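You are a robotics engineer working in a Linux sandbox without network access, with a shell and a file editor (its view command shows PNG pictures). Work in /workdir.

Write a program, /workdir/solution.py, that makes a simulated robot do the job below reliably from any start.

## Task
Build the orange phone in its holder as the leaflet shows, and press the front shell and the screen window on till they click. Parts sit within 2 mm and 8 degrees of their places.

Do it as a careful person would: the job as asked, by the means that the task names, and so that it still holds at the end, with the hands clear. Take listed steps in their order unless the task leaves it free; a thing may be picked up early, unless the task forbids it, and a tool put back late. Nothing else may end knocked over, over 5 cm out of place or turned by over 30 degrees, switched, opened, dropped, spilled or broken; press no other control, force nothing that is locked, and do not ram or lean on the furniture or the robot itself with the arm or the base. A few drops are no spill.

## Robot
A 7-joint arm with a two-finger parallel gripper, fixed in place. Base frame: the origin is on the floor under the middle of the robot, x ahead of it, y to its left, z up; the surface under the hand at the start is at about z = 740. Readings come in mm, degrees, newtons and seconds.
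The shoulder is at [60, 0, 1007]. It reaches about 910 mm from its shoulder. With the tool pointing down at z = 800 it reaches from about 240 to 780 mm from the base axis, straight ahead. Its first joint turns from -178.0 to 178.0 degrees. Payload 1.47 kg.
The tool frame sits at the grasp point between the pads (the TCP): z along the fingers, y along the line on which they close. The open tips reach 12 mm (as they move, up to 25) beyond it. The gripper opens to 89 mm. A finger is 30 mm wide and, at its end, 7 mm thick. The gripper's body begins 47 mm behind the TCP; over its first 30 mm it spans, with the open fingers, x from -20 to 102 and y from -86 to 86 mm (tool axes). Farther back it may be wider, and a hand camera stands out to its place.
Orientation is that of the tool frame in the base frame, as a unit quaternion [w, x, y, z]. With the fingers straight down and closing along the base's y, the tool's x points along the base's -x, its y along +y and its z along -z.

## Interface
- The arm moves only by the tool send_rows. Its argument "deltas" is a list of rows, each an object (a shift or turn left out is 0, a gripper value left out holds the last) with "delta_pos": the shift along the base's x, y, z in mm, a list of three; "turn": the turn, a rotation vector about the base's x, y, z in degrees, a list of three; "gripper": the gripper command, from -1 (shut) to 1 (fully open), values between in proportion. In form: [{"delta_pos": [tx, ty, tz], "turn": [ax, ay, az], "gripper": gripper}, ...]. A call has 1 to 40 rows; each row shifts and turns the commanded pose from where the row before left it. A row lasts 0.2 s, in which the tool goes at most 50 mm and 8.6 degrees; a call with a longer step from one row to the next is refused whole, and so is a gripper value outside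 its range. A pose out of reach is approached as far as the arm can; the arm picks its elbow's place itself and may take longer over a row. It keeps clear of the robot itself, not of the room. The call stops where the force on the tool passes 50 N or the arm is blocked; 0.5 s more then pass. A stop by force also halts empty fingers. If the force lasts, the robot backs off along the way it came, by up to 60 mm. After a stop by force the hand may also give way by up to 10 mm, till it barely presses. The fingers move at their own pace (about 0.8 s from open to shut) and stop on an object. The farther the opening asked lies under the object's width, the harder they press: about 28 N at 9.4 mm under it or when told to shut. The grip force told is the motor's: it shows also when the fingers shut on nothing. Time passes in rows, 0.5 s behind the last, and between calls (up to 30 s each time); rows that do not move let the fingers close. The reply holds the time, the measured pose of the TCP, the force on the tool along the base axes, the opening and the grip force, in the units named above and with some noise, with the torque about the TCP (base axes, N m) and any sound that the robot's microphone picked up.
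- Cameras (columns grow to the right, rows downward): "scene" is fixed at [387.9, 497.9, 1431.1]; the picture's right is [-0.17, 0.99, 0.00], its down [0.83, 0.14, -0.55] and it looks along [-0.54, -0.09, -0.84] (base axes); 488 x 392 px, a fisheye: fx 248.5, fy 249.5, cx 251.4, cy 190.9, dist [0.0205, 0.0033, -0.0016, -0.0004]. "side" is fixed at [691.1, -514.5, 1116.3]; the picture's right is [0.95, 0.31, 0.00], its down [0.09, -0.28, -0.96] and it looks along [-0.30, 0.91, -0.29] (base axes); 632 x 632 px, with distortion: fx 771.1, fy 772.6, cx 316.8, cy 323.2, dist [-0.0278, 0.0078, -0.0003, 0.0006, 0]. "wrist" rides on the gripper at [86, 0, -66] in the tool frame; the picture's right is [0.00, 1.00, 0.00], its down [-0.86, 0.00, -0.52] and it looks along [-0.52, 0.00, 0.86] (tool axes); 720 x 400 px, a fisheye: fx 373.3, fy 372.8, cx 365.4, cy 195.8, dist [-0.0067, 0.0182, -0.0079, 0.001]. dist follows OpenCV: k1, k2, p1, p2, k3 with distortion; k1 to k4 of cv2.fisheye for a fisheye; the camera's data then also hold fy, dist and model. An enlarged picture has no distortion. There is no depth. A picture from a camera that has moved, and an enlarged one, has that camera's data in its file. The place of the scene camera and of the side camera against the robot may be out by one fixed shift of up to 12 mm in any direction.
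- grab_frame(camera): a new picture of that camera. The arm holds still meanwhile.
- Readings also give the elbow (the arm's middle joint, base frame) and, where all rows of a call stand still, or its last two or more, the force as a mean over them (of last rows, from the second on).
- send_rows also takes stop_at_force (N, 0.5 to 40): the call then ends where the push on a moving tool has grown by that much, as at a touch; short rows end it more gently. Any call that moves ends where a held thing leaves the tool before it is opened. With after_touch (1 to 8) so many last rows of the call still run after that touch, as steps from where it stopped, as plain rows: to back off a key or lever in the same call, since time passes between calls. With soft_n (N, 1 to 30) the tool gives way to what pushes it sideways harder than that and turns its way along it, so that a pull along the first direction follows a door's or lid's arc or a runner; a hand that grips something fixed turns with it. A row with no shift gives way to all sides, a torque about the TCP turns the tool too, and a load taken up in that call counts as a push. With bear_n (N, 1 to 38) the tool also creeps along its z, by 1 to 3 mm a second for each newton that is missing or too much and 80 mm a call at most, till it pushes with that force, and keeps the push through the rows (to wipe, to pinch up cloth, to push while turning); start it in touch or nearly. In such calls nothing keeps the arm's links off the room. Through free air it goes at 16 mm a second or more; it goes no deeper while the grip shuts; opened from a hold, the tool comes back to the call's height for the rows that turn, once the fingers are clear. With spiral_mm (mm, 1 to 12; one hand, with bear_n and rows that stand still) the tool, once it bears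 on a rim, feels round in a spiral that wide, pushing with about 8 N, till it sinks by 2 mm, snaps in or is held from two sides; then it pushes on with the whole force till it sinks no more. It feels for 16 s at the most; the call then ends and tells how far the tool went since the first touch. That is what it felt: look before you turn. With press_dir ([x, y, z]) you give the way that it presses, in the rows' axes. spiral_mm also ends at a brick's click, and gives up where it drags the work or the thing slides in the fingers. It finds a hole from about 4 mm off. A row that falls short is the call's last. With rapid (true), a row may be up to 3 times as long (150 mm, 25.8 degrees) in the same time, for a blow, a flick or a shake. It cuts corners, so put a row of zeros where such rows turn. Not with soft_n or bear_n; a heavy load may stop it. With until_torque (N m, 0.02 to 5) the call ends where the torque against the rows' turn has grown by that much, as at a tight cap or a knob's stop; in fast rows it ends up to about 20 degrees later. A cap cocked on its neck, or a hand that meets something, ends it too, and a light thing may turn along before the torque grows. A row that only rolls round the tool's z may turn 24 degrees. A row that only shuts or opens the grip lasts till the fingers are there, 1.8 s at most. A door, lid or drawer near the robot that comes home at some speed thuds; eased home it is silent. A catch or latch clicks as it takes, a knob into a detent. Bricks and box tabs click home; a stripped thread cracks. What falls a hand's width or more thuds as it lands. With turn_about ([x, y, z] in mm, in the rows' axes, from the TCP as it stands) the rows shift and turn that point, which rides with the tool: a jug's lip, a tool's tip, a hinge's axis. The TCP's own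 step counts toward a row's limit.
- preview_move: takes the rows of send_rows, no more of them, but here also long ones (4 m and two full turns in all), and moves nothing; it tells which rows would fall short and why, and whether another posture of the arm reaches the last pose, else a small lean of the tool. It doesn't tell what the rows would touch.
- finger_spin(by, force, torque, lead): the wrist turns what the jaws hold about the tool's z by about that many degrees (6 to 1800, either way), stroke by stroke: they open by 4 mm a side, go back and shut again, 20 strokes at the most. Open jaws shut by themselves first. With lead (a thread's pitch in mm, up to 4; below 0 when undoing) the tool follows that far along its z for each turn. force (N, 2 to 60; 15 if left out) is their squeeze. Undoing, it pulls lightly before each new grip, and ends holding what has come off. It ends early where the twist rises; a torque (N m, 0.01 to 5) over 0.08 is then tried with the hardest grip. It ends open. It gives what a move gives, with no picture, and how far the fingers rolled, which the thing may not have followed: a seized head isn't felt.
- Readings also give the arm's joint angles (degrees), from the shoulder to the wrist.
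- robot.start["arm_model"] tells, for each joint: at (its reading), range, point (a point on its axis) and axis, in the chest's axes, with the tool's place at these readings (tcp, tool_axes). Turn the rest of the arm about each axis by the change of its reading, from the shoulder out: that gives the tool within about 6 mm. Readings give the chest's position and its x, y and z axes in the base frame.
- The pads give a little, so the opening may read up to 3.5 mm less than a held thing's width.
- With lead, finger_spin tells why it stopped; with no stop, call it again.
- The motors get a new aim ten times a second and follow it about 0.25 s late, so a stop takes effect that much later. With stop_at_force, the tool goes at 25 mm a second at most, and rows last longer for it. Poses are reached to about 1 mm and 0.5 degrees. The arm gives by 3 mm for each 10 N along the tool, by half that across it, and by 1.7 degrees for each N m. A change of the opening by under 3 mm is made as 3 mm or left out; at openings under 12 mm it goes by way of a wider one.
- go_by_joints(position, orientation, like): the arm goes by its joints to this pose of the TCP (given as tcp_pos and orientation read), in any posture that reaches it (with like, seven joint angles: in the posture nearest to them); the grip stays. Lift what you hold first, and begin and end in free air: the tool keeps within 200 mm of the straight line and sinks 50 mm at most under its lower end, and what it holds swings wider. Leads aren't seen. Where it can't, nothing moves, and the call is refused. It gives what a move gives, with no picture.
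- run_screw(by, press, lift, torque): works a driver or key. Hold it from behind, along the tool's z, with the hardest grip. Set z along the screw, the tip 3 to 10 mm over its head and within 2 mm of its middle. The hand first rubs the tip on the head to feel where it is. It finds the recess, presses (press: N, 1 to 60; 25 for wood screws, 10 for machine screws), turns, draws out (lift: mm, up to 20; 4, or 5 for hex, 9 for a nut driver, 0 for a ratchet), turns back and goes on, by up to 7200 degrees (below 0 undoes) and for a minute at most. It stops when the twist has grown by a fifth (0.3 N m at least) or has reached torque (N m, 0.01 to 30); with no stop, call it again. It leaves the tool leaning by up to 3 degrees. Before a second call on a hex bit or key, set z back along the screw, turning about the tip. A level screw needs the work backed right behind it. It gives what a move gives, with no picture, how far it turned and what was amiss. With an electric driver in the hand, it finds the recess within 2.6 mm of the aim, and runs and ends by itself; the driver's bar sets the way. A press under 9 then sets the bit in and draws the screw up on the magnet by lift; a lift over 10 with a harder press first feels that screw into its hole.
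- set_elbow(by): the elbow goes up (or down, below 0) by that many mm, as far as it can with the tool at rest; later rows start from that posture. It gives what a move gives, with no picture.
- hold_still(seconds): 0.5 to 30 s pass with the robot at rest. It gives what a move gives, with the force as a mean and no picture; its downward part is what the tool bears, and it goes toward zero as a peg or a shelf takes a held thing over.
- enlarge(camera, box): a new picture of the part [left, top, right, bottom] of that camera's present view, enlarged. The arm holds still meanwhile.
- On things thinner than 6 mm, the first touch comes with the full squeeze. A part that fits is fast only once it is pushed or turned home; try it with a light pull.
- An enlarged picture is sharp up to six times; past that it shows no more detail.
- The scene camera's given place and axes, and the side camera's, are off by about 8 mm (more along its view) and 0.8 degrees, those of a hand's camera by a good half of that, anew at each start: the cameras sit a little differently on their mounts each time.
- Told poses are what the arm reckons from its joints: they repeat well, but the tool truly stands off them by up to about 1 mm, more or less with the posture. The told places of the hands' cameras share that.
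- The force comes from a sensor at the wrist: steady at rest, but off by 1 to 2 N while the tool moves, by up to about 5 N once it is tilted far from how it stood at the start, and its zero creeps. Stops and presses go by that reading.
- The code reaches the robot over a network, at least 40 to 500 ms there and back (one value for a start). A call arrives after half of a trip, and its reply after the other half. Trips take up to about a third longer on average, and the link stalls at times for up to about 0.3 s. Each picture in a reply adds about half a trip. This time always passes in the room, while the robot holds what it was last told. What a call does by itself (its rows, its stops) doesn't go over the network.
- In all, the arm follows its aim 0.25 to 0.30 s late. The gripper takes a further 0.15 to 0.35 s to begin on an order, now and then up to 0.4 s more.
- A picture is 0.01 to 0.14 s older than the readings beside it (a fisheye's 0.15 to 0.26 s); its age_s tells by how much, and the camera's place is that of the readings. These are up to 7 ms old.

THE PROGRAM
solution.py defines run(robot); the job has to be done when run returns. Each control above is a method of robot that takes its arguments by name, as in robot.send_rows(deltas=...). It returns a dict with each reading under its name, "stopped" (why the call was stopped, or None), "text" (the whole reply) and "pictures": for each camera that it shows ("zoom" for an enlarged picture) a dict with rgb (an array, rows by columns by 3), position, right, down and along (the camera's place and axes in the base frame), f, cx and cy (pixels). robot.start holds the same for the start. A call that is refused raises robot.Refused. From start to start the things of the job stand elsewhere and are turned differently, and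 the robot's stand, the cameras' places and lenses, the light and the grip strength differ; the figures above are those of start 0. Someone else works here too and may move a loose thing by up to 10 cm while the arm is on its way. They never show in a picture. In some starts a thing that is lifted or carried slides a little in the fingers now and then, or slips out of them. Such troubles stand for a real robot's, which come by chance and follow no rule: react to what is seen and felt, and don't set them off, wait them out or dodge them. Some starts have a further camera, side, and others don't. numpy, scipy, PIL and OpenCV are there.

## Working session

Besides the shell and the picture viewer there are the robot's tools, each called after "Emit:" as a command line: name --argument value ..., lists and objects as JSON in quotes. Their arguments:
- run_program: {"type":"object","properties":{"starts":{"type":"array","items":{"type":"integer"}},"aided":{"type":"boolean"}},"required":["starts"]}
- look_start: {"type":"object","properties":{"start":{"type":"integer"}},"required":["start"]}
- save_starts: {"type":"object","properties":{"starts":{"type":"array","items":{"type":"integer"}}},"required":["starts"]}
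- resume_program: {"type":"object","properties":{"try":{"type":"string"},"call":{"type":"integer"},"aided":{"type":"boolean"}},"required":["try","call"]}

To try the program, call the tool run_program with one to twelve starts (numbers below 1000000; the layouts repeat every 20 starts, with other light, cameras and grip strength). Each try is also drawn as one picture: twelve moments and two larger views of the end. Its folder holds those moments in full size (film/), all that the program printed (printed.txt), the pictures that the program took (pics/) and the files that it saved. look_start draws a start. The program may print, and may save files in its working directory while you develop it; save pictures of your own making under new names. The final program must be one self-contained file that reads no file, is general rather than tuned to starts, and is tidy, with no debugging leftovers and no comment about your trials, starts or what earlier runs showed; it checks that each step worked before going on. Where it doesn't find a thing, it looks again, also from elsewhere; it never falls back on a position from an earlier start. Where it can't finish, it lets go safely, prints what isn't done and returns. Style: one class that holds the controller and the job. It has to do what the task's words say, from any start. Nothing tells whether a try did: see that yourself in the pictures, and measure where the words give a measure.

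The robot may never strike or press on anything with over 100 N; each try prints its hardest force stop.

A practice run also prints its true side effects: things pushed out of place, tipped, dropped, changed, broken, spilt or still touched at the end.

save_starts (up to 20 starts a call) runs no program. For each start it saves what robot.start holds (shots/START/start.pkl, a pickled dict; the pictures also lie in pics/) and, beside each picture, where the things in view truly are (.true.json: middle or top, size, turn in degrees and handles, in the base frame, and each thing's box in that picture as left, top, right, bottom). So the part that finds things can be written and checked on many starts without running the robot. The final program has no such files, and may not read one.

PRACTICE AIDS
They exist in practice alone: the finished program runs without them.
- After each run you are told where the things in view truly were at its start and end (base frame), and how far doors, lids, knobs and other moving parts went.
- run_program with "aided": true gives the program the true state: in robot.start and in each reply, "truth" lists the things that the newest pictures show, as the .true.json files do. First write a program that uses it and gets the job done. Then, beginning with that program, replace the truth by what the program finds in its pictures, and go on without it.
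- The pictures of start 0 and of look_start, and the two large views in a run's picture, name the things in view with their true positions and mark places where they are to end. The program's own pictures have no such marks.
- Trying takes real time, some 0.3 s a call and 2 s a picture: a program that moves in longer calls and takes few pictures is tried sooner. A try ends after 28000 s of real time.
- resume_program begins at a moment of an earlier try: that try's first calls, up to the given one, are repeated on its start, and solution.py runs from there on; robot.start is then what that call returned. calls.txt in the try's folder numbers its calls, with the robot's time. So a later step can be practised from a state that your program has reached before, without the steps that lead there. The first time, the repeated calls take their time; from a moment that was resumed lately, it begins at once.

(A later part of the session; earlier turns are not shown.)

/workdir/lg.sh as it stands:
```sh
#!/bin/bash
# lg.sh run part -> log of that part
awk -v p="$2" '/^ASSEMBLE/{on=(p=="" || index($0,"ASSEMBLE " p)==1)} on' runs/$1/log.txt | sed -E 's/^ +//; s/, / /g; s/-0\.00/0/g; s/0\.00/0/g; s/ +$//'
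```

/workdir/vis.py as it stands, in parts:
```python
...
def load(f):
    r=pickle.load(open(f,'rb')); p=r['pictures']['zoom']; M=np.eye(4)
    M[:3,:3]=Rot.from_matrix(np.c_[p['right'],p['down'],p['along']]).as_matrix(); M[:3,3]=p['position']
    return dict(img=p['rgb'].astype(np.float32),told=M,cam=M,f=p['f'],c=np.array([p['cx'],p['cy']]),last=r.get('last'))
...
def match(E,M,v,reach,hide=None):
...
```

```bash
cd /workdir && ./lg.sh 016_start15 board | cut -c1-200 | head -70
```

```text
ASSEMBLE board
state 443
cand [('1.27' '[237.46 47.77]' 0) ('0.75' '[237.43 29.56]' 0) ('0.59' '[237.62 73.75]' 0)]
INSPECT board
444 send t=920.1 p=[735.3 59.1 796.9] F=[-1.2 0.3 0.8] o=88.8 [41 67 -64 76 70 70 -73]
fit#251 board f=0.66 d=[0 0.92 0] [0 0 0.17] at [237.47 48.69 3.42] [0 0 -0.31]
fit#252 board f=0.84 d=[0.44 -0.95 -1.07] [0 0 -0.20] at [237.91 47.74 2.35] [0 0 -0.51]
fit#253 board f=0.84 d=[0.02 -0.04 -0.06] [-0.04 -0.16 0] at [237.93 47.70 2.29] [-0.03 -0.16 -0.51]
446 send t=923.1 p=[771.7 23.9 795.5] F=[-1.2 0.2 0.9] o=88.8
fit#254 board f=0.79 d=[0.17 0.03 0] [0 0 -0.02] at [238.08 47.77 2.35] [0.01 0 -0.52]
fit#255 board f=0.80 d=[-0.01 -0.11 -0.14] [0 0 0] at [238.07 47.65 2.21] [0.01 0 -0.52]
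fit#256 board f=0.81 d=[-0.01 -0.11 -0.13] [0.01 -0.05 0.01] at [238.07 47.66 2.22] [0.01 -0.05 -0.52]
inspect [238.07 47.50 1.92][0.01 0 -0.52]
PICK board
448 send t=925.5 p=[771.1 23.4 790.7] F=[-1.1 0.3 0.8] o=60.0
449 send t=926.8 p=[771.1 23.5 784.2] F=[-1.0 -0.2 0.8] o=60.0
450 send t=933.0 p=[771.0 23.3 768.9] F=[-1.1 0.5 1.8] o=60.0  T27
touch True tip -3.86 proud -13.72
fit#257 board f=0.69 d=[0.07 0.93 0] [0 0 -0.03] at [238.15 48.43 3.14] [0.01 0 -0.55]
451 send t=935.7 p=[772.1 24.4 775.8] F=[-1.1 0.1 0.8] o=60.0
452 send t=937.8 p=[772.1 24.3 776.3] F=[-1.0 0.2 0.7] o=60.0
453 send t=939.5 p=[772.1 24.3 776.5] F=[-1.1 0.7 1.1] o=49.9
454 send t=941.5 p=[771.7 24.2 791.0] F=[-1.4 0.2 0.5] o=49.9
pick True low -1.15 lean 10 dz -1.21
INSERT board
fit#258 board f=0.72 d=[0.20 -0.14 0] [0 0 -0.03] at [237.86 47.46 17.43] [-0.11 -0.01 -0.53]
fit#259 board f=0.82 d=[-0.03 -0.65 -0.65] [0 0 0.01] at [237.82 46.81 16.78] [-0.11 -0.01 -0.52]
fit#260 board f=0.83 d=[0 0.01 0.04] [0.06 -0.12 0] at [237.82 46.82 16.82] [-0.05 -0.13 -0.52]
456 send t=946.1 p=[570.4 158.3 791.8] F=[-1.2 0.4 0.6] o=49.9 [79 54 -72 116 73 58 -75]
fit#261 board f=0.78 d=[0.05 0 0] [0 0 -0.01] at [0.80 -0.42 17.65] [0 0.16 -0.10]
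fit#262 board f=0.79 d=[0 -0.05 -0.06] [0 0 0] at [0.79 -0.46 17.59] [0 0.16 -0.10]
fit#263 board f=0.77 d=[0.01 -0.01 0.03] [0.08 -0.01 -0.01] at [0.80 -0.43 17.68] [0.08 0.15 -0.11]
fit#264 holder f=1.00 d=[0.12 0.14 0.44] [0 0 0.01] at [0.12 0.14 0.44] [0 0 0.01]
fit#265 housing f=0.99 d=[0 -0.25 0] [0 0 0.02] at [0.35 -0.58 -0.04] [0 0 0.02]
459 send t=948.6 p=[570.5 158.3 791.8] F=[-1.3 0.5 0.6] o=49.9
460 send t=950.7 p=[569.6 159.2 788.7] F=[-1.1 0.2 0.7] o=49.9
461 send t=954.5 p=[569.5 159.1 783.5] F=[-0.9 0.3 1.5] o=49.9  T15
touch True part-seat [-0.72 0.20 0.68] [-0.10 0.14 -0.07]
insert True
RELEASE board
462 send t=956.0 p=[569.5 159.1 783.5] F=[-1.2 0.2 0.9] o=53.6
463 send t=957.7 p=[569.7 159.0 801.2] F=[-1.4 0.2 0.6] o=53.6
CHECK board
state 463
464 send t=960.6 p=[571.8 160.3 802.1] F=[-1.4 -0.3 0.7] o=88.3
fit#266 holder f=1.00 d=[-0.05 0.04 -0.31] [0 0 -0.01] at [-0.05 0.04 -0.31] [0 0 -0.01]
fit#267 housing f=0.95 d=[-0.24 0.10 0] [0 0 0.15] at [0.11 -0.48 -0.04] [0 0 0.17]
fit#268 board f=0.72 d=[-0.82 -0.32 0] [0 0 0.09] at [-0.71 -0.81 8.36] [0 0 0.25]
466 send t=963.8 p=[571.5 160.4 799.8] F=[-1.4 -0.1 0.7] o=0.0
467 send t=965.3 p=[571.7 160.5 792.0] F=[-1.6 -0.3 0.7] o=0.0
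468 send t=967.9 p=[571.7 160.6 788.9] F=[-1.5 -0.3 0.6] o=0.0  T9
touch True tip 10.79 proud 0.93
469 send t=969.7 p=[572.2 160.0 804.5] F=[-1.6 -0.3 0.3] o=0.0
check False
INSPECT board
470 send t=973.1 p=[604.4 123.3 802.3] F=[-1.3 0.2 0.7] o=88.8
fit#269 board f=0.52 d=[0.97 0.88 0] [0 0 0.01] at [0.65 0.47 9.34] [-0.10 0.14 -0.03]
fit#270 board f=0.67 d=[-0.84 -1.59 -1.94] [0 0 0.41] at [-0.19 -1.13 7.41] [-0.10 0.14 0.38]
fit#271 board f=0.67 d=[0.01 0.02 0.03] [0.04 -0.08 -0.01] at [-0.18 -1.11 7.43] [-0.05 0.05 0.37]
472 send t=976.1 p=[568.9 157.8 800.6] F=[-1.1 0.3 0.5] o=88.8
fit#272 board f=0.47 d=[0.23 0.01 0] [0 0 0.11] at [0.04 -1.11 7.41] [-0.10 0.14 0.49]
fit#273 board f=0.50 d=[0.06 0.23 0.33] [0 0 -0.06] at [0.10 -0.88 7.74] [-0.10 0.13 0.43]
fit#274 board f=0.45 d=[0.01 0.17 0.21] [-0.06 -0.39 0.04] at [0.04 -0.94 7.62] [-0.16 -0.25 0.52]
inspect None
SURVEY 1
474 send t=979.1 p=[539.1 131.3 856.5] F=[-1.6 -0.2 0.6] o=88.8
cand [('0.56' '[0.22 -1.92]' 0) ('0.38' '[-6.08 -16.59]' -12) ('0.38' '[6.77 -19.92]' 12)]
SURVEY 5
476 send t=986.6 p=[364.6 190.0 940.1] F=[-1.6 -0.1 0.6] o=88.8 [40 -36 -11 161 -1 33 -14]
478 send t=988.2 p=[364.7 190.0 940.0] F=[-1.7 0.0 0.7] o=88.8
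```

```bash
cd /workdir && python vf.py 016_start15 251 257 263 268 -c 2 -s 640 && ls shots/0 shots/0/pics
```

```text
shots/0:
pics
start.pkl

shots/0/pics:
000_scene.json
000_scene.png
000_scene.true.json
000_side.json
000_side.png
000_side.true.json
000_wrist.json
000_wrist.png
000_wrist.true.json
```

View /workdir/v/a.png

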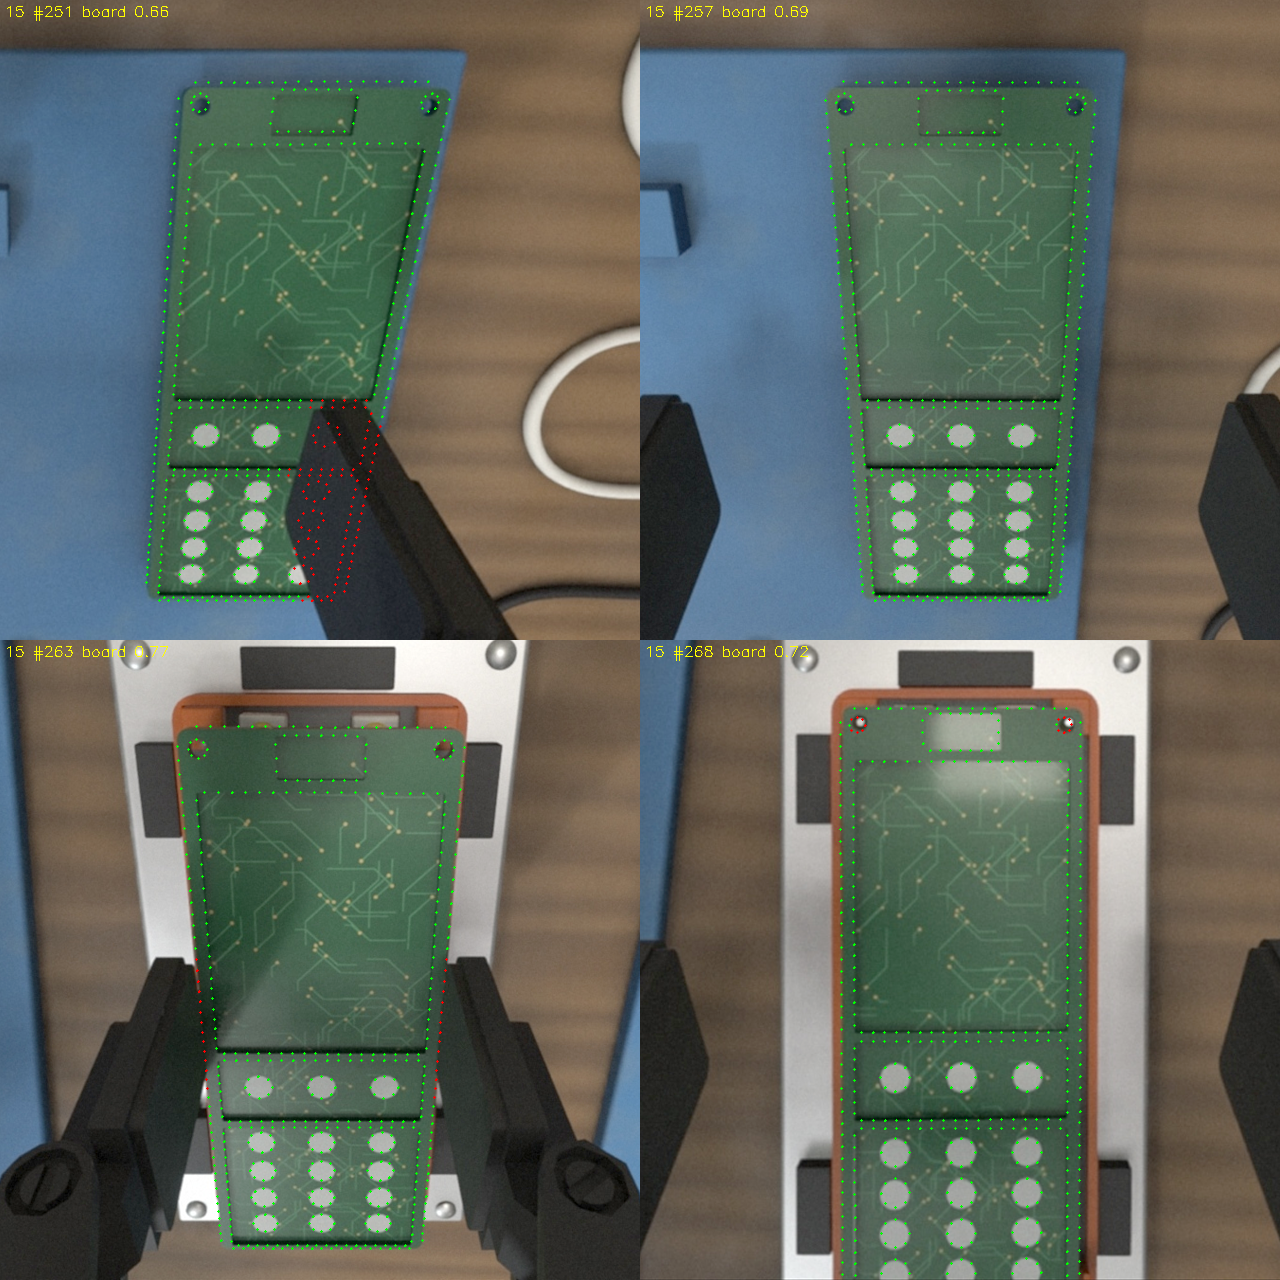

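```bash
cd /workdir && for s in 9 14; do ./lg.sh 016_start$s "left diode" | awk '/^PICK/{on=1} on{print} /^check/{exit}' | cut -c1-150; done; python - <<'E'
import json
for t in json.load(open('/workdir/shots/0/pics/000_scene.true.json')): print(str(t)[:170]) if isinstance(t,dict) else None
E
```

```text
PICK left diode
241 send t=420.5 p=[569.2 74.1 801.3] F=[0.0 0.2 0.0] o=24.1
242 send t=421.5 p=[570.1 74.7 794.2] F=[-0.2 0.1 0.2] o=19.1
243 send t=428.7 p=[569.5 74.2 775.3] F=[-0.4 0.3 0.5] o=19.1  T33
touch True tip -4.15 proud -12.12
fit#156 left diode f=1.00 d=[-0.16 0.31 0] [0 0 -0.01] at [159.01 -108.12 2.85] [0 0 1.03]
244 send t=431.2 p=[569.9 73.6 784.6] F=[-0.2 0.3 0.2] o=19.1
245 send t=432.4 p=[569.9 73.6 784.6] F=[-0.1 0.3 0.1] o=8.6
246 send t=434.4 p=[569.7 73.6 799.8] F=[-0.2 0.1 -0.2] o=8.6
pick True low 2.48 lean 25 dz 0.52
INSERT left diode
fit#157 left diode f=0.47 d=[0.01 0.10 0] [0 0 -0.18] at [159.22 -108.30 18.09] [0.04 -0.11 0.89]
fit#158 left diode f=0.79 d=[-4.40 0.64 -10.19] [0 0 0.04] at [154.83 -107.72 7.89] [0.04 -0.11 0.94]
fit#159 left diode f=0.77 d=[-1.22 0.06 -2.53] [-0.74 3.19 0.31] at [153.61 -107.68 5.36] [-0.73 3.08 1.24]
248 send t=438.1 p=[571.9 309.7 809.6] F=[-0.1 0.4 0.1] o=8.6 [88 57 -62 99 30 48 66]
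fit#160 left diode f=0.63 d=[0.12 -0.01 0] [0 0 3.70] at [-11.03 59.62 17.30] [0.05 -0.11 3.66]
fit#161 left diode f=0.60 d=[1.94 -0.57 4.87] [0 0 -3.74] at [-9.07 59.17 22.17] [0.05 -0.11 -0.08]
fit#162 left diode f=0.65 d=[1.72 -0.15 4.92] [3.11 6.14 -4.61] at [-9.32 59.57 22.22] [2.96 6.13 -0.95]
fit#163 holder f=1.00 d=[0.36 -0.15 -0.06] [0 0 0.07] at [0.36 -0.15 -0.06] [0 0 0.07]
fit#164 housing f=0.78 d=[-0.23 -0.01 0] [0 0 -0.02] at [-0.66 0.26 -0.03] [0 0 -0.11]
251 send t=440.1 p=[571.3 308.9 800.4] F=[0.1 0.3 0.2] o=8.6
252 send t=441.8 p=[571.7 309.1 796.8] F=[-0.1 0.1 0.2] o=8.6
253 send t=443.8 p=[571.6 309.2 793.6] F=[-0.2 0.2 0.1] o=8.6
touch False part-seat [-0.09 -0.27 -0.24] [0.10 0.02 0]
insert True
RELEASE left diode
254 send t=445.2 p=[571.6 309.2 793.6] F=[-0.1 0.3 0.1] o=12.2
255 send t=446.6 p=[571.5 309.3 812.0] F=[-0.3 0.4 -0.1] o=12.2
CHECK left diode
state 255
256 send t=451.5 p=[569.4 315.3 800.8] F=[-0.2 0.2 0.1] o=88.9 [29 28 6 121 43 3 -53]
fit#165 holder f=1.00 d=[-0.36 0.13 -0.07] [0 0 -0.07] at [-0.36 0.13 -0.07] [0 0 -0.07]
fit#166 housing f=0.93 d=[0.41 -0.02 0] [0 0 0.19] at [-0.25 0.24 -0.03] [0 0 0.08]
fit#167 left diode f=0.66 d=[1.30 -0.50 0] [0 0 -10.23] at [-10.04 59.73 1.97] [0 0 -10.15]
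259 send t=454.4 p=[568.8 315.5 798.3] F=[0.0 0.1 0.2] o=0.0
260 send t=455.6 p=[569.8 315.4 790.2] F=[0.3 0.5 -0.3] o=0.0
261 send t=458.4 p=[569.4 315.8 787.7] F=[0.1 0.4 0.8] o=0.0  T11
touch True tip 9.03 proud 1.06
262 send t=460.0 p=[569.6 315.6 803.3] F=[-0.2 0.5 0.0] o=0.0
check False
PICK left diode
209 send t=444.8 p=[601.9 47.5 800.0] F=[-0.7 0.1 0.3] o=19.6
210 send t=446.1 p=[601.9 47.3 793.8] F=[-0.8 -0.1 0.4] o=19.6
211 send t=453.2 p=[601.9 47.9 774.4] F=[-0.8 0.0 0.5] o=19.6  T31
touch True tip -4.24 proud -12.21
fit#121 left diode f=1.00 d=[-0.13 0.02 0] [0 0 -0.05] at [148.69 -104.77 2.76] [0 0 -5.28]
212 send t=455.9 p=[601.3 47.8 784.3] F=[-0.9 0.1 0.1] o=19.6
213 send t=458.0 p=[601.3 47.8 784.0] F=[-0.6 0.0 0.2] o=19.6
214 send t=459.7 p=[601.3 47.7 784.1] F=[-0.6 -0.2 0.1] o=8.8
215 send t=461.9 p=[601.4 47.8 799.2] F=[-0.8 0.2 0.0] o=8.8
pick True low 2.88 lean 25 dz 0.32
INSERT left diode
fit#122 left diode f=0.47 d=[0.20 -0.23 0] [0 0 0.99] at [148.77 -105.12 17.48] [0.18 0.17 -4.23]
fit#123 left diode f=0.78 d=[-4.90 0.01 -10.34] [0 0 0.10] at [143.86 -104.72 7.15] [0.18 0.17 -4.13]
fit#124 left diode f=0.79 d=[-0.59 -0.08 -1.15] [-1.14 1.33 0.50] at [143.26 -104.76 6.01] [-0.92 1.54 -3.63]
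217 send t=466.2 p=[606.5 274.8 810.4] F=[-0.9 -0.1 0.2] o=8.8 [81 57 -60 97 30 47 63]
fit#125 left diode f=0.20 d=[-0.43 -0.56 0] [0 0 7.53] at [-12.94 58.92 18.64] [-0.16 0.27 7.26]
fit#126 left diode f=0.25 d=[-0.25 -0.48 -0.32] [0 0 4.21] at [-13.13 58.41 18.32] [-0.15 0.27 11.47]
fit#127 left diode f=0.28 d=[-0.14 -0.35 -0.53] [1.26 -2.17 2.11] at [-13.04 58.55 18.11] [1.24 -1.81 9.36]
fit#128 holder f=1.00 d=[-0.21 -0.58 0.15] [0 0 0.01] at [-0.21 -0.58 0.15] [0 0 0.01]
fit#129 housing f=0.70 d=[-0.42 0.12 0] [0 0 -0.40] at [-0.73 -0.40 -0.03] [0 0 -0.51]
220 send t=469.1 p=[606.9 273.8 800.1] F=[-0.9 -0.1 -0.1] o=8.8
221 send t=471.0 p=[606.6 273.8 797.8] F=[-0.8 -0.1 0.1] o=8.8
222 send t=473.2 p=[606.2 273.9 794.6] F=[-1.1 0.0 0.1] o=8.8
touch False part-seat [-0.56 -0.32 0.82] [-0.05 0.13 0.20]
insert True
RELEASE left diode
223 send t=474.7 p=[606.2 273.9 794.7] F=[-1.0 0.1 0.2] o=12.8
224 send t=476.4 p=[606.1 274.3 813.1] F=[-0.9 0.1 0.1] o=12.8
CHECK left diode
state 224
225 send t=481.5 p=[602.8 278.4 800.1] F=[-1.0 0.0 0.4] o=88.8 [24 29 6 117 46 7 -61]
fit#130 holder f=1.00 d=[-0.46 0.77 -0.49] [0 0 0.07] at [-0.46 0.77 -0.49] [0 0 0.07]
fit#131 housing f=0.84 d=[0.56 -0.09 0] [0 0 0.52] at [-0.17 -0.50 -0.03] [0 0 0.01]
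fit#132 left diode f=0.71 d=[0.60 0.03 0] [0 0 -6.99] at [-10.58 59.53 1.97] [0 0 -6.98]
228 send t=484.9 p=[602.8 279.7 797.6] F=[-1.0 -0.1 0.4] o=0.0
229 send t=486.3 p=[602.9 279.4 789.3] F=[-0.9 0.2 0.1] o=0.0
230 send t=489.4 p=[602.8 279.2 786.9] F=[-1.0 0.1 1.0] o=0.0  T11
touch True tip 9.25 proud 1.28
231 send t=491.3 p=[602.2 279.0 802.4] F=[-1.7 -0.3 0.4] o=0.0
check False
```

```bash
cd /workdir && python vf.py 016_start9 156 157 160 167 016_start14 121 122 125 132 -c 4 -s 360 -z 7 && FZ=1 python ev.py "left diode" 016_start{1,7,9,14,15} && FZ=1 NF=9 python ev.py board 016_start15 && FZ=1 python ev.py cell 016_start{0,1,7,9,14,15} && FZ=1 python ev.py "charging connector" 016_start15
```

```text
PICK1 f [1. 1. 1. 1. 1. 1. 1.] dz [ 0. -0. -0.  0. -0.  0.  0.] ['t1#127', 't7#125', 't9#156', 't9#183']
     0: n-0.03/16 f+0.01/30 | 1: n+0.01/26 f-0.05/21
INSERT1 f [0.52 0.45 0.47 0.48 0.49 0.48 0.44 0.5  0.65] dz [-0. -0. -0. -0. -0.  0. -0. -0. -0.] ['t1#128', 't1#145', 't7#126', 't9#157']
     0: n+0.24/0 f+0.00/23 | 1: n-0.01/3 f-0.03/17
CHECK1 f [0.8  0.74 1.   0.69 0.77 0.71 1.   0.71 1.  ] dz [-0.  0.  0. -0. -0. -0.  0.  0.  0.] ['t1#138', 't1#155', 't7#136', 't9#167']
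     0: n-0.01/14 f-0.00/20 | 1: n+0.00/25 f-0.01/19
PICK1 f [0.68] dz [-0.] ['15#257']
     0: n-0.48/0 f-0.16/4 | 1: n-0.61/0 f+0.30/3 | 2: n+0.06/0 f-0.01/6 | 3: n-0.10/1 f-0.13/7 | 4: n-0.09/1 f-0.02/16 | 5: n+0.09/25 f-0.11/25 | 6: n+0.07/26 f-0.04/26 | 7: n-0.02/25 f+0.08/25 | 8: n+0.05/25 f-0.02/25
INSERT1 f [0.71] dz [-0.] ['15#258']
     0: n-0.45/1 f-0.18/7 | 1: n-0.56/0 f+0.22/5 | 2: n-0.06/0 f+0.00/5 | 3: n-0.02/0 f-0.06/12 | 4: n-0.11/1 f-0.04/17 | 5: n+0.10/26 f-0.11/26 | 6: n+0.08/27 f-0.05/27 | 7: n-0.01/25 f+0.08/25 | 8: n+0.06/25 f-0.04/24
CHECK1 f [0.71] dz [0.] ['15#268']
     0: f-0.06/3 | 1: n-0.15/19 f+0.07/19 | 2: f-0.02/5 | 3: n-0.03/1 f-0.04/4 | 4: n+0.02/0 f-0.00/9 | 5: n-0.36/21 | 6: n-0.26/22 f+0.37/22 | 7: n-0.27/22 f+0.38/21 | 8: n-0.07/24 f+0.20/22
PICK1 f [0.71 0.59 0.56 0.47 0.48 0.48] dz [-0. -0. -0. -0. -0. -0.] ['t0#30', 't1#31', 't7#35', 't9#31']
     0: n+0.02/11 f-0.15/26 | 6: n-0.01/13 f+0.02/14 | 7: n-0.04/14 f+0.04/14 | 8: n-0.06/13 f+0.07/15
INSERT1 f [0.67 0.65 0.53 0.6  0.56 0.55] dz [-0. -0. -0. -0. -0. -0.] ['t0#31', 't1#32', 't7#36', 't9#32']
     0: n+0.02/14 f-0.21/24 | 6: n-0.00/13 f+0.01/12 | 7: n-0.02/13 f+0.04/12 | 8: n-0.08/13 f+0.07/13
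CHECK1 f [0.7 0.7 0.7 0.7 0.7 0.7] dz [-0. -0. -0. -0. -0. -0.] ['t0#41', 't1#42', 't7#46', 't9#42']
     0: f-0.11/20 | 6: n-0.16/8 f+0.11/12 | 7: n-0.17/9 f+0.20/13 | 8: n-0.20/9 f+0.19/13
PICK1 f [0.73] dz [-0.] ['15#221']
     0: n-0.22/5 f-0.04/18 | 1: n-0.02/21 f-0.04/19 | 2: n-0.34/24 f-0.06/19
INSERT1 f [0.53] dz [0.] ['15#222']
     0: n-0.16/0 f+0.05/9 | 1: n+0.02/16 f-0.07/18 | 2: n-0.32/11 f-0.01/12
CHECK1 f [0.7] dz [-0.] ['15#232']
     0: f-0.00/13 | 1: n+0.07/23 f-0.16/23 | 2: n-0.13/25 f-0.03/24
```

View /workdir/v/a.png

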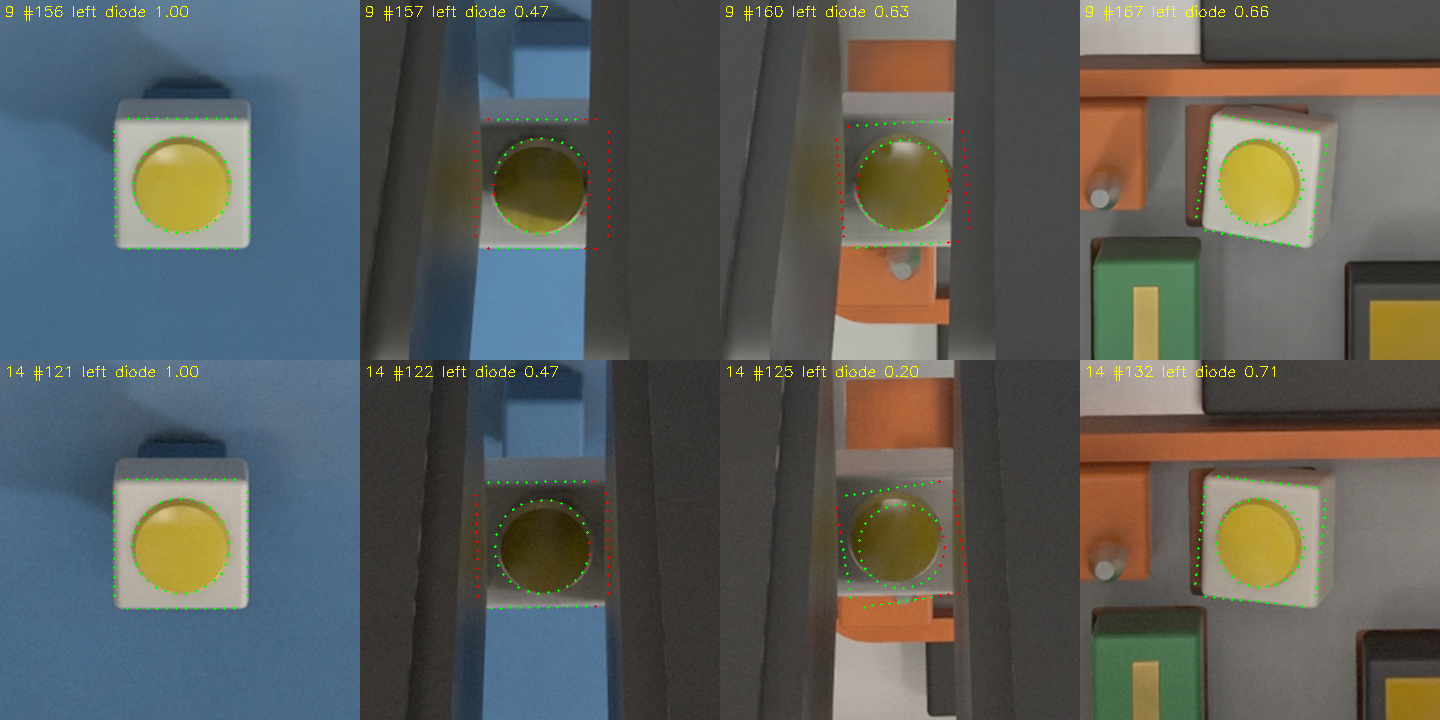

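```bash
cd /workdir && python - <<'E'
import json
d=json.load(open('/workdir/shots/0/pics/000_scene.true.json'))
print(type(d), list(d)[:5] if isinstance(d,dict) else '')
L=d if isinstance(d,list) else [v for v in d.values() if isinstance(v,list)][0]
for t in L: print(str({k:v for k,v in t.items() if k!='box'})[:200])
E
FZ=1 X='DIODE[0]["cue"]=ANY' python ev.py "left diode" 016_start{1,7,9,14,15}; cat src/t_ik.py | head -30; cat src/t_spot.py | head -40
```

```text
<class 'dict'> ['time_s', 'things']
{'name': 'rear housing', 'centre': [343.0, 436.0, 752.0], 'size': [58.0, 136.0, 13.0], 'yaw': -47.0, 'tilt': 0, 'foot_top_z': [746.0, 759.0]}
{'name': 'phone cell', 'centre': [580.0, 249.0, 756.0], 'size': [38.0, 56.0, 6.0], 'yaw': -44.0, 'tilt': 0, 'foot_top_z': [753.0, 759.0]}
{'name': 'ringer', 'centre': [626.0, 210.0, 756.0], 'size': [20.0, 20.0, 6.0], 'yaw': -44.0, 'tilt': 0, 'foot_top_z': [753.0, 759.0]}
{'name': 'vibrator motor', 'centre': [491.0, 152.0, 756.0], 'size': [8.0, 16.0, 6.0], 'yaw': -44.0, 'tilt': 0, 'foot_top_z': [753.0, 759.0]}
{'name': 'rear camera', 'centre': [534.0, 110.0, 756.0], 'size': [10.0, 10.0, 6.0], 'yaw': -44.0, 'tilt': 0, 'foot_top_z': [753.0, 759.0]}
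{'name': 'torch diode', 'centre': [456.0, 117.0, 756.0], 'size': [9.0, 9.0, 6.0], 'yaw': -44.0, 'tilt': 0, 'foot_top_z': [753.0, 759.0]}
{'name': 'torch diode', 'centre': [499.0, 75.0, 756.0], 'size': [9.0, 9.0, 6.0], 'yaw': -44.0, 'tilt': 0, 'foot_top_z': [753.0, 759.0]}
{'name': 'earphone connector', 'centre': [574.0, 66.0, 756.0], 'size': [8.0, 13.0, 6.0], 'yaw': -44.0, 'tilt': 0, 'foot_top_z': [753.0, 759.0]}
{'name': 'aerial strip', 'centre': [547.0, 176.0, 756.0], 'size': [44.0, 8.0, 6.0], 'yaw': -44.0, 'tilt': 0, 'foot_top_z': [753.0, 759.0]}
{'name': 'charging connector', 'centre': [540.0, 31.0, 756.0], 'size': [13.0, 8.0, 6.0], 'yaw': -44.0, 'tilt': 0, 'foot_top_z': [753.0, 759.0]}
{'name': 'mouthpiece capsule', 'centre': [421.0, 81.0, 756.0], 'size': [8.0, 8.0, 6.0], 'yaw': -44.0, 'tilt': 0, 'foot_top_z': [753.0, 759.0]}
{'name': 'main board', 'centre': [648.0, 138.0, 754.0], 'size': [50.0, 127.0, 3.0], 'yaw': -44.0, 'tilt': 0, 'foot_top_z': [753.0, 756.0]}
{'name': 'phone screen', 'centre': [251.0, 350.0, 755.0], 'size': [44.0, 56.0, 4.0], 'yaw': -47.0, 'tilt': 0, 'foot_top_z': [753.0, 757.0]}
{'name': 'earpiece', 'centre': [464.0, 39.0, 755.0], 'size': [15.0, 7.0, 4.0], 'yaw': -44.0, 'tilt': 0, 'foot_top_z': [753.0, 757.0]}
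{'name': 'call key strip', 'centre': [261.0, 232.0, 757.0], 'size': [44.0, 16.0, 7.0], 'yaw': -47.0, 'tilt': 0, 'foot_top_z': [753.0, 760.0]}
{'name': 'number pad', 'centre': [195.0, 297.0, 757.0], 'size': [44.0, 37.0, 7.0], 'yaw': -47.0, 'tilt': 0, 'foot_top_z': [753.0, 760.0]}
PICK1 f [1. 1. 1. 1. 1. 1. 1.] dz [ 0. -0. -0. -0. -0.  0.  0.] ['t1#127', 't7#125', 't9#156', 't9#183']
     0: n-0.03/14 f+0.01/24 | 1: n+0.01/26 f-0.05/21
INSERT1 f [0.75 0.79 0.67 0.52 0.58 0.6  0.64 0.69 0.68] dz [ 0. -0.  0. -0. -0. -0.  0.  0. -0.] ['t1#128', 't1#145', 't7#126', 't9#157']
     0: n-0.12/5 f+0.01/16 | 1: n-0.06/4 f-0.03/18
CHECK1 f [0.79 0.84 1.   0.75 0.81 0.76 1.   0.76 1.  ] dz [-0.  0.  0. -0. -0. -0.  0.  0.  0.] ['t1#138', 't1#155', 't7#136', 't9#167']
     0: n-0.01/16 f-0.00/21 | 1: n+0.01/25 f-0.02/19
exec(open('a_head.py').read()+open('b_core.py').read())
import pickle,time,json,glob
np.set_printoptions(precision=0,suppress=True,linewidth=200)
s=pickle.load(open('../shots/5/start.pkl','rb')); m=s['arm_model']
AX=np.array(m['axis']); AX/=np.linalg.norm(AX,axis=1)[:,None]; PT=np.array(m['point'])+s['chest position']; AT=np.array(m['at']); RG=np.array(m['range'])
HOME=np.eye(4); HOME[:3,:3]=Rotation.from_matrix(np.array(m['tool_axes']).T).as_matrix(); HOME[:3,3]=np.array(m['tcp'])+s['chest position']
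def fk(q):
    R=Rotation.from_rotvec(AX*(q-AT)[:,None],degrees=True).as_matrix(); M=np.eye(4); ax=[];pt=[]
    for i in range(7):
        ax.append(M[:3,:3]@AX[i]); pt.append(M[:3,:3]@PT[i]+M[:3,3]); S=np.eye(4); S[:3,:3]=R[i]; S[:3,3]=PT[i]-R[i]@PT[i]; M=M@S
    M=M@HOME; ax=np.array(ax); J=np.vstack([np.cross(ax,M[:3,3]-np.array(pt)).T/300,ax.T]); return M,J,ax,np.array(pt)
def ik(G,sw,q=None):
    b=np.degrees(np.arctan2(G[1,3],G[0,3]-60)); sg=np.sign(sw)
    if q is None: q=np.array([b+50*sg,45,-55*sg,115,50*sg,50,(b-yaw_of(G)+180)%360-180-40*sg])
    for it in range(60):
        M,J,ax,pt=fk(q); e=np.r_[(G[:3,3]-M[:3,3])/300,np.radians(turn_of(G@inverse(M))),.3*(np.sin(np.radians(-sw))-ax[3,2])]
        J7=np.vstack([J,.3*np.r_[np.cross(ax[:3],ax[3])[:,2],0,0,0,0]])
        if np.linalg.norm(e)<1e-3: return q,np.linalg.svd(J,compute_uv=False)[-1],pt[3]
        d=np.degrees(np.linalg.solve(J7.T@J7+1e-3*np.eye(7),J7.T@e)); q=q+d/max(1,abs(d).max()/15)
    return None,0,None
H=pickle.load(open('holders.pkl','rb'))
if __name__=='__main__':
  print(fk(np.array([55.8, 51.3, -39.5, 85.6, 36.7, 56.6, -38.9]))[2][3])
  for L in (4,17,3):
    h=level(H[L]); h[2,3]=750
    for sw in (40,-40):
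        print('layout',L,'sw',sw)
        for tag,p,yaw,lean in (('A25 hold',(0,-50,6),0,25),('A25 hold',(0,58,6),0,25),('A0 hold',(0,24,6),0,0),('B+',(0,60,6),90,25),('B-',(0,60,6),-90,25),('B+mic',(130,-160,6),90,25),('B-mic',(130,-160,6),-90,25),('A25 ear',(190,-160,6),0,25),('A25 ring',(180,75,6),0,25),('A25 board',(240,40,6),0,25),('A0 call',(-130,-150,6),0,0),('A0 num',(-220,-150,6),0,0),('A10 hous',(-215,55,6),0,10),('A25 hous',(-215,55,6),0,25)):
            q,sv,el=ik(h@PhoneBuilder.tip_at(p,yaw,lean,10),sw); print('   %-10s'%tag,q,round(sv,2),el)
exec(open('a_head.py').read()+open('b_core.py').read()+open('c_job.py').read())
import pickle,time,types,json,glob,sys
W=float(sys.argv[1]) if len(sys.argv)>1 else .4
np.set_printoptions(precision=1,suppress=True,linewidth=200)
TN={'housing':'rear housing','cell':'phone cell','motor':'vibrator motor','camera':'rear camera','left diode':'torch diode','right diode':'torch diode','mouthpiece':'mouthpiece capsule','aerial':'aerial strip','board':'main board','screen':'phone screen','call keys':'call key strip'}
res={}
for r,N in [('011',3)]+[('012',k) for k in (2,4,6,8,10,14)]:
    d=pickle.load(open('../runs/%s_start%d/survey.pkl'%(r,N),'rb')); ov,poses=d[:2]
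    T={}
    for f in glob.glob('../shots/%d/pics/*.true.json'%N):
        for t in json.load(open(f))['things']: T.setdefault(t['name'],set()).add(tuple(t['centre'][:2]))
    for v in ov:
        v['image']=v['image'].astype(np.float32); c=v['image'][::4,::4].reshape(-1,3); m=c[c[:,2]>1.5*c[:,0]+10]; v['balance']=(MAT/np.median(m,0)).astype(np.float32)
    for n in STEPS:
        if n=='right diode': continue
        yaw=yaw_of(poses['holder']); h=MAT_TOP if n in('housing','shell') else POST_TOP
        c=sorted([(*i,v) for v in ov for i in spot(v,n,[yaw+t for t in (range(0,360,5) if n=='shell' and N==14 else (-4,0,4,15) if n=='housing' else (-4,0,4) if max(SIZES[n])>30 else [0])],h)],key=lambda i:-i[0])
        c=sorted([(l+f/2,w) for l,g,v in c[:16] for w,f in [fit(v,n,g,(3,3,.01,.01,.01,4),span=1.5,yaws=(-3,0,3))]],key=lambda i:-i[0])
        tt=[np.array(p) for p in T.get(TN.get(n,n),[])] or [c[0][1][:2,3]]
        good=[i for i in c if min(np.linalg.norm(i[1][:2,3]-p) for p in tt)<5]; bad=[i for i in c if min(np.linalg.norm(i[1][:2,3]-p) for p in tt)>12]
        res.setdefault(n,[]).append('%5.2f/%5.2f%s'%(good[0][0] if good else -9,bad[0][0] if bad else -9,' ' if TN.get(n,n) in T else '?'))
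for n in res: print('%-19s'%n,*res[n])
```

```bash
cd /workdir && grep -h -A3 -E "^CHECK" runs/016_start*/log.txt | grep holder | awk '{print $3,$4,$5,$6}' | tr '\n' ';' | cut -c1-2500; echo; grep -n "holder" runs/016_start0/log.txt | tail -8 | cut -c1-120; python vf.py 016_start0 37 39 016_start1 38 40 -c 4 -s 400 -z 0
```

```text
f=1.00 d=[-0.17 -0.08 -1.32];f=1.00 d=[0.27 0.09 0.08];f=1.00 d=[-0.07 0.34 0.10];f=1.00 d=[0.20 0.03 -0.06];f=1.00 d=[-0.41 0.19 0.08];f=1.00 d=[-0.16 -0.01 -0.11];f=1.00 d=[-0.75 0.28 -0.25];f=1.00 d=[-0.38 0.15 -0.14];f=1.00 d=[-0.41 -0.02 0.15];f=1.00 d=[0.26 -0.16 -0.23];f=1.00 d=[-0.13 0.00 0.04];f=1.00 d=[-0.33 0.14 -0.24];f=1.00 d=[0.13 -0.03 0.12];f=1.00 d=[0.29 -0.03 -0.10];f=1.00 d=[-0.46 0.77 -0.49];f=1.00 d=[-0.21 0.79 -0.22];f=1.00 d=[-0.14 0.03 -0.23];f=1.00 d=[0.01 -0.14 -0.04];f=1.00 d=[-0.06 0.09 -0.17];f=1.00 d=[-0.24 0.13 -0.18];f=1.00 d=[-0.25 0.02 -0.05];f=1.00 d=[-0.03 0.07 -0.91];f=1.00 d=[-0.32 -0.19 -0.34];f=1.00 d=[0.05 -0.28 -0.56];f=1.00 d=[-0.15 -0.40 -0.45];f=1.00 d=[-0.54 -0.03 -0.32];f=1.00 d=[-0.10 -0.03 -0.28];f=1.00 d=[-0.05 0.04 -0.31];f=1.00 d=[0.10 0.05 0.26];f=1.00 d=[0.06 0.34 -0.09];f=1.00 d=[-0.68 -0.33 0.03];f=1.00 d=[-0.16 -0.19 0.10];f=1.00 d=[0.30 0.12 0.11];f=1.00 d=[-0.53 0.31 0.56];f=1.00 d=[0.27 0.09 -0.01];f=1.00 d=[0.07 -0.06 0.10];f=1.00 d=[-0.46 -0.29 -0.02];f=1.00 d=[-0.01 0.23 0.14];f=1.00 d=[0.26 0.19 0.22];f=1.00 d=[-0.36 0.13 -0.07];f=1.00 d=[-0.59 -0.03 0.12];

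14:   fit#4 holder f=1.00 d=[-1.29 -2.26 -0.34] [0.07 -0.01 0.04] at [-1.29 -2.26 -0.34] [0.07 -0.01 0.04]
19:   fit#5 holder f=1.00 d=[-0.22 0.19 0.07] [0.32 -0.03 0.01] at [-0.22 0.19 0.07] [0.32 -0.03 0.01]
25:   fit#6 holder f=1.00 d=[-0.04 0.03 0.22] [0.02 -0.02 -0.02] at [-0.04 0.03 0.22] [0.02 -0.02 -0.02]
30:   fit#7 holder f=1.00 d=[-0.04 0.01 -0.05] [0.03 0.09 0.01] at [-0.04 0.01 -0.05] [0.03 0.09 0.01]
74:   fit#21 holder f=1.00 d=[-0.09 0.14 -0.02] [0.00 0.00 -0.00] at [-0.09 0.14 -0.02] [0.00 0.00 -0.00]
87:   fit#22 holder f=1.00 d=[-0.10 -0.11 0.00] [0.00 0.00 0.00] at [-0.10 -0.11 0.00] [0.00 0.00 0.00]
131:   fit#37 holder f=1.00 d=[0.31 0.13 0.35] [0.00 -0.00 -0.03] at [0.31 0.13 0.35] [0.00 -0.00 -0.03]
144:   fit#39 holder f=1.00 d=[-0.17 -0.08 -1.32] [-0.00 -0.00 0.03] at [-0.17 -0.08 -1.32] [-0.00 -0.00 0.03]
```

View /workdir/v/a.png

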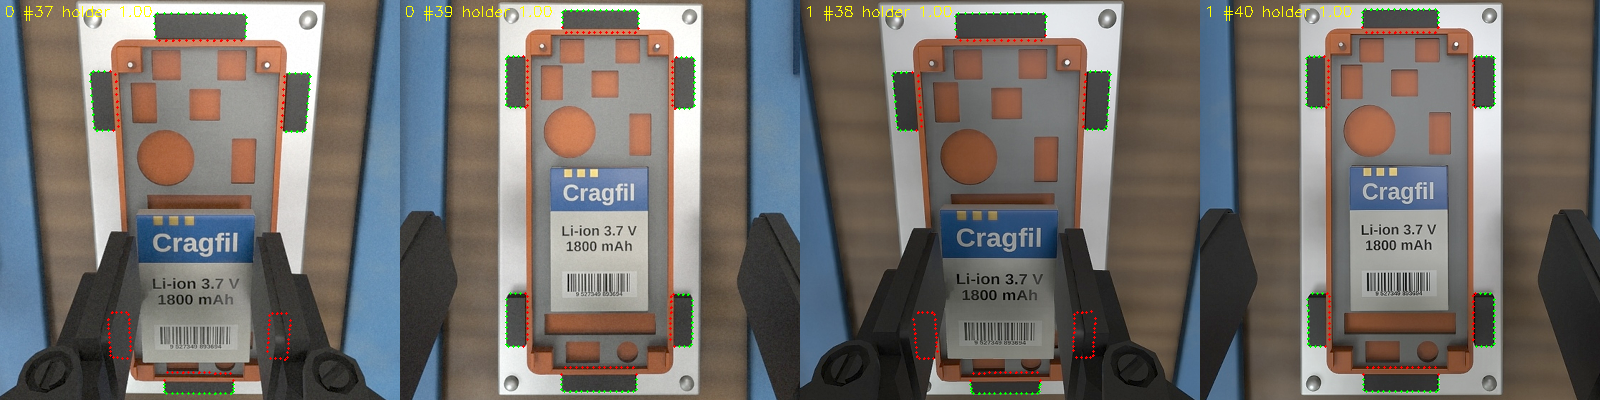

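```bash
cd /workdir && sed -n 128,152p runs/016_start0/log.txt | cut -c1-170; python - <<'E'
import pickle,glob,re,json
exec(open('/workdir/src/a_head.py').read())
for run in ['016_start0','016_start15','016_start1']:
    last=None; st=None; out=[]
    for l in open('/workdir/runs/%s/log.txt'%run):
        m=re.match(r'\s+(\d+) (send|go_b) t=(\S+) p=\[(.*?)\]',l)
        if m: last=np.array([float(x) for x in m[4].split(',')])
        if l.startswith(('CHECK','INSERT')): st=l[:3]
        m=re.match(r'\s+fit#(\d+) holder f=\S+ d=\[(.*?)\]',l)
        if m and st:
            d=pickle.load(open('/workdir/runs/%s/fit%04d.pkl'%(run,int(m[1])),'rb'))
            out.append('%s dz %s tool-last %.2f'%(st,m[2].split()[2],(d['view']['tool'][:3,3]-last)[2]))
    print(run,'; '.join(out[:12]))
E
ls runs/016_start0/pics | tail -3; tail -25 runs/016_start0/calls.txt | head -3; f=$(ls runs/016_start0/pics/*.json | head -12 | tail -1); cat $f | head -c 600
```

```text
   fit#34 cell f=0.84 d=[0.03 -0.04 0.00] [-0.00 0.00 0.02] at [-0.75 -13.79 18.43] [-0.23 0.16 0.23]
   fit#35 cell f=0.84 d=[0.00 0.03 0.05] [0.00 0.00 -0.00] at [-0.74 -13.76 18.47] [-0.23 0.16 0.22]
   fit#36 cell f=0.92 d=[-0.00 0.17 0.31] [0.30 0.24 -0.04] at [-0.75 -13.61 18.74] [0.07 0.39 0.18]
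   fit#37 holder f=1.00 d=[0.31 0.13 0.35] [0.00 -0.00 -0.03] at [0.31 0.13 0.35] [0.00 -0.00 -0.03]
   fit#38 housing f=0.84 d=[0.01 0.05 -0.00] [0.00 -0.00 -0.02] at [-0.17 0.25 -0.01] [0.00 -0.00 0.20]
      81 send t=163.7 p=[455.4, 257.8, 789.1] F=[-0.2, -0.1, -0.4] o=38.1   
      82 send t=165.5 p=[455.7, 257.4, 785.6] F=[0.1, 0.2, -0.6] o=38.1   
      83 send t=167.5 p=[455.5, 257.6, 783.5] F=[-0.1, 0.0, -0.2] o=38.1   
   touch False part-seat [-0.33 0.18 0.64] [-0.17 0.07 0.09]
   insert True
RELEASE cell
      84 send t=169.0 p=[455.4, 257.7, 783.0] F=[0.0, 0.0, -0.2] o=42.0   
      85 send t=170.4 p=[455.2, 256.9, 801.0] F=[-0.3, 0.4, 0.2] o=42.0   
CHECK cell
   state 85
      86 send t=173.1 p=[453.1, 255.2, 800.5] F=[0.3, 0.3, 0.0] o=88.4   
   fit#39 holder f=1.00 d=[-0.17 -0.08 -1.32] [-0.00 -0.00 0.03] at [-0.17 -0.08 -1.32] [-0.00 -0.00 0.03]
   fit#40 housing f=0.92 d=[0.23 -0.02 -0.01] [0.00 -0.00 0.06] at [0.06 0.23 -0.02] [0.00 -0.00 0.26]
   fit#41 cell f=0.70 d=[-0.22 0.43 -0.00] [0.00 0.00 0.15] at [-0.10 -13.34 1.98] [0.00 -0.00 0.40]
      88 send t=175.2 p=[453.0, 254.9, 796.7] F=[-0.3, 0.1, -0.2] o=0.0   
      89 send t=176.4 p=[452.9, 254.9, 788.4] F=[0.0, -0.1, 0.0] o=0.0   
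      90 send t=178.7 p=[452.7, 254.5, 786.2] F=[-0.2, -0.1, 0.3] o=0.0  T8 
   touch True tip 9.23 proud 1.25
      91 send t=180.3 p=[452.9, 253.8, 801.9] F=[-0.2, -0.4, -0.1] o=0.0   
   check False
016_start0 INS dz -0.02 tool-last -0.13; CHE dz 0.00 tool-last 0.11; INS dz 0.35 tool-last 0.14; CHE dz -1.32 tool-last -0.84
016_start15 INS dz 0.20 tool-last -0.37; CHE dz -0.25 tool-last -0.39; INS dz 0.30 tool-last -0.46; CHE dz -0.23 tool-last -0.45; INS dz -0.09 tool-last -0.36; CHE dz -0.04 tool-last -0.43; INS dz 0.52 tool-last -0.14; CHE dz -0.17 tool-last -0.02; INS dz -0.10 tool-last -0.14; CHE dz -0.18 tool-last -0.45; INS dz 0.00 tool-last -0.53; CHE dz -0.05 tool-last -0.32
016_start1 INS dz 0.13 tool-last 0.03; CHE dz -0.11 tool-last 0.05; INS dz -0.28 tool-last -0.16; CHE dz 0.08 tool-last 0.00; INS dz 0.10 tool-last -0.02; CHE dz 0.10 tool-last 0.08; INS dz -0.07 tool-last -0.21; CHE dz -0.06 tool-last -0.02; INS dz 0.22 tool-last 0.13; CHE dz 0.08 tool-last 0.07; INS dz 0.03 tool-last 0.24; CHE dz -0.11 tool-last -0.04
146_zoom.png
148_zoom.json
148_zoom.png
98 195.2 s send_rows
99 195.3 s enlarge
100 197.4 s send_rows
{"position": [590.9, 163.0, 1035.7], "right": [0.7107, -0.7035, 0.0038], "down": [-0.7035, -0.7107, -0.0031], "along": [0.0049, -0.0005, -1.0], "f": 535.7, "cx": 361.5, "cy": 350.4, "age_s": 0.189}
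```

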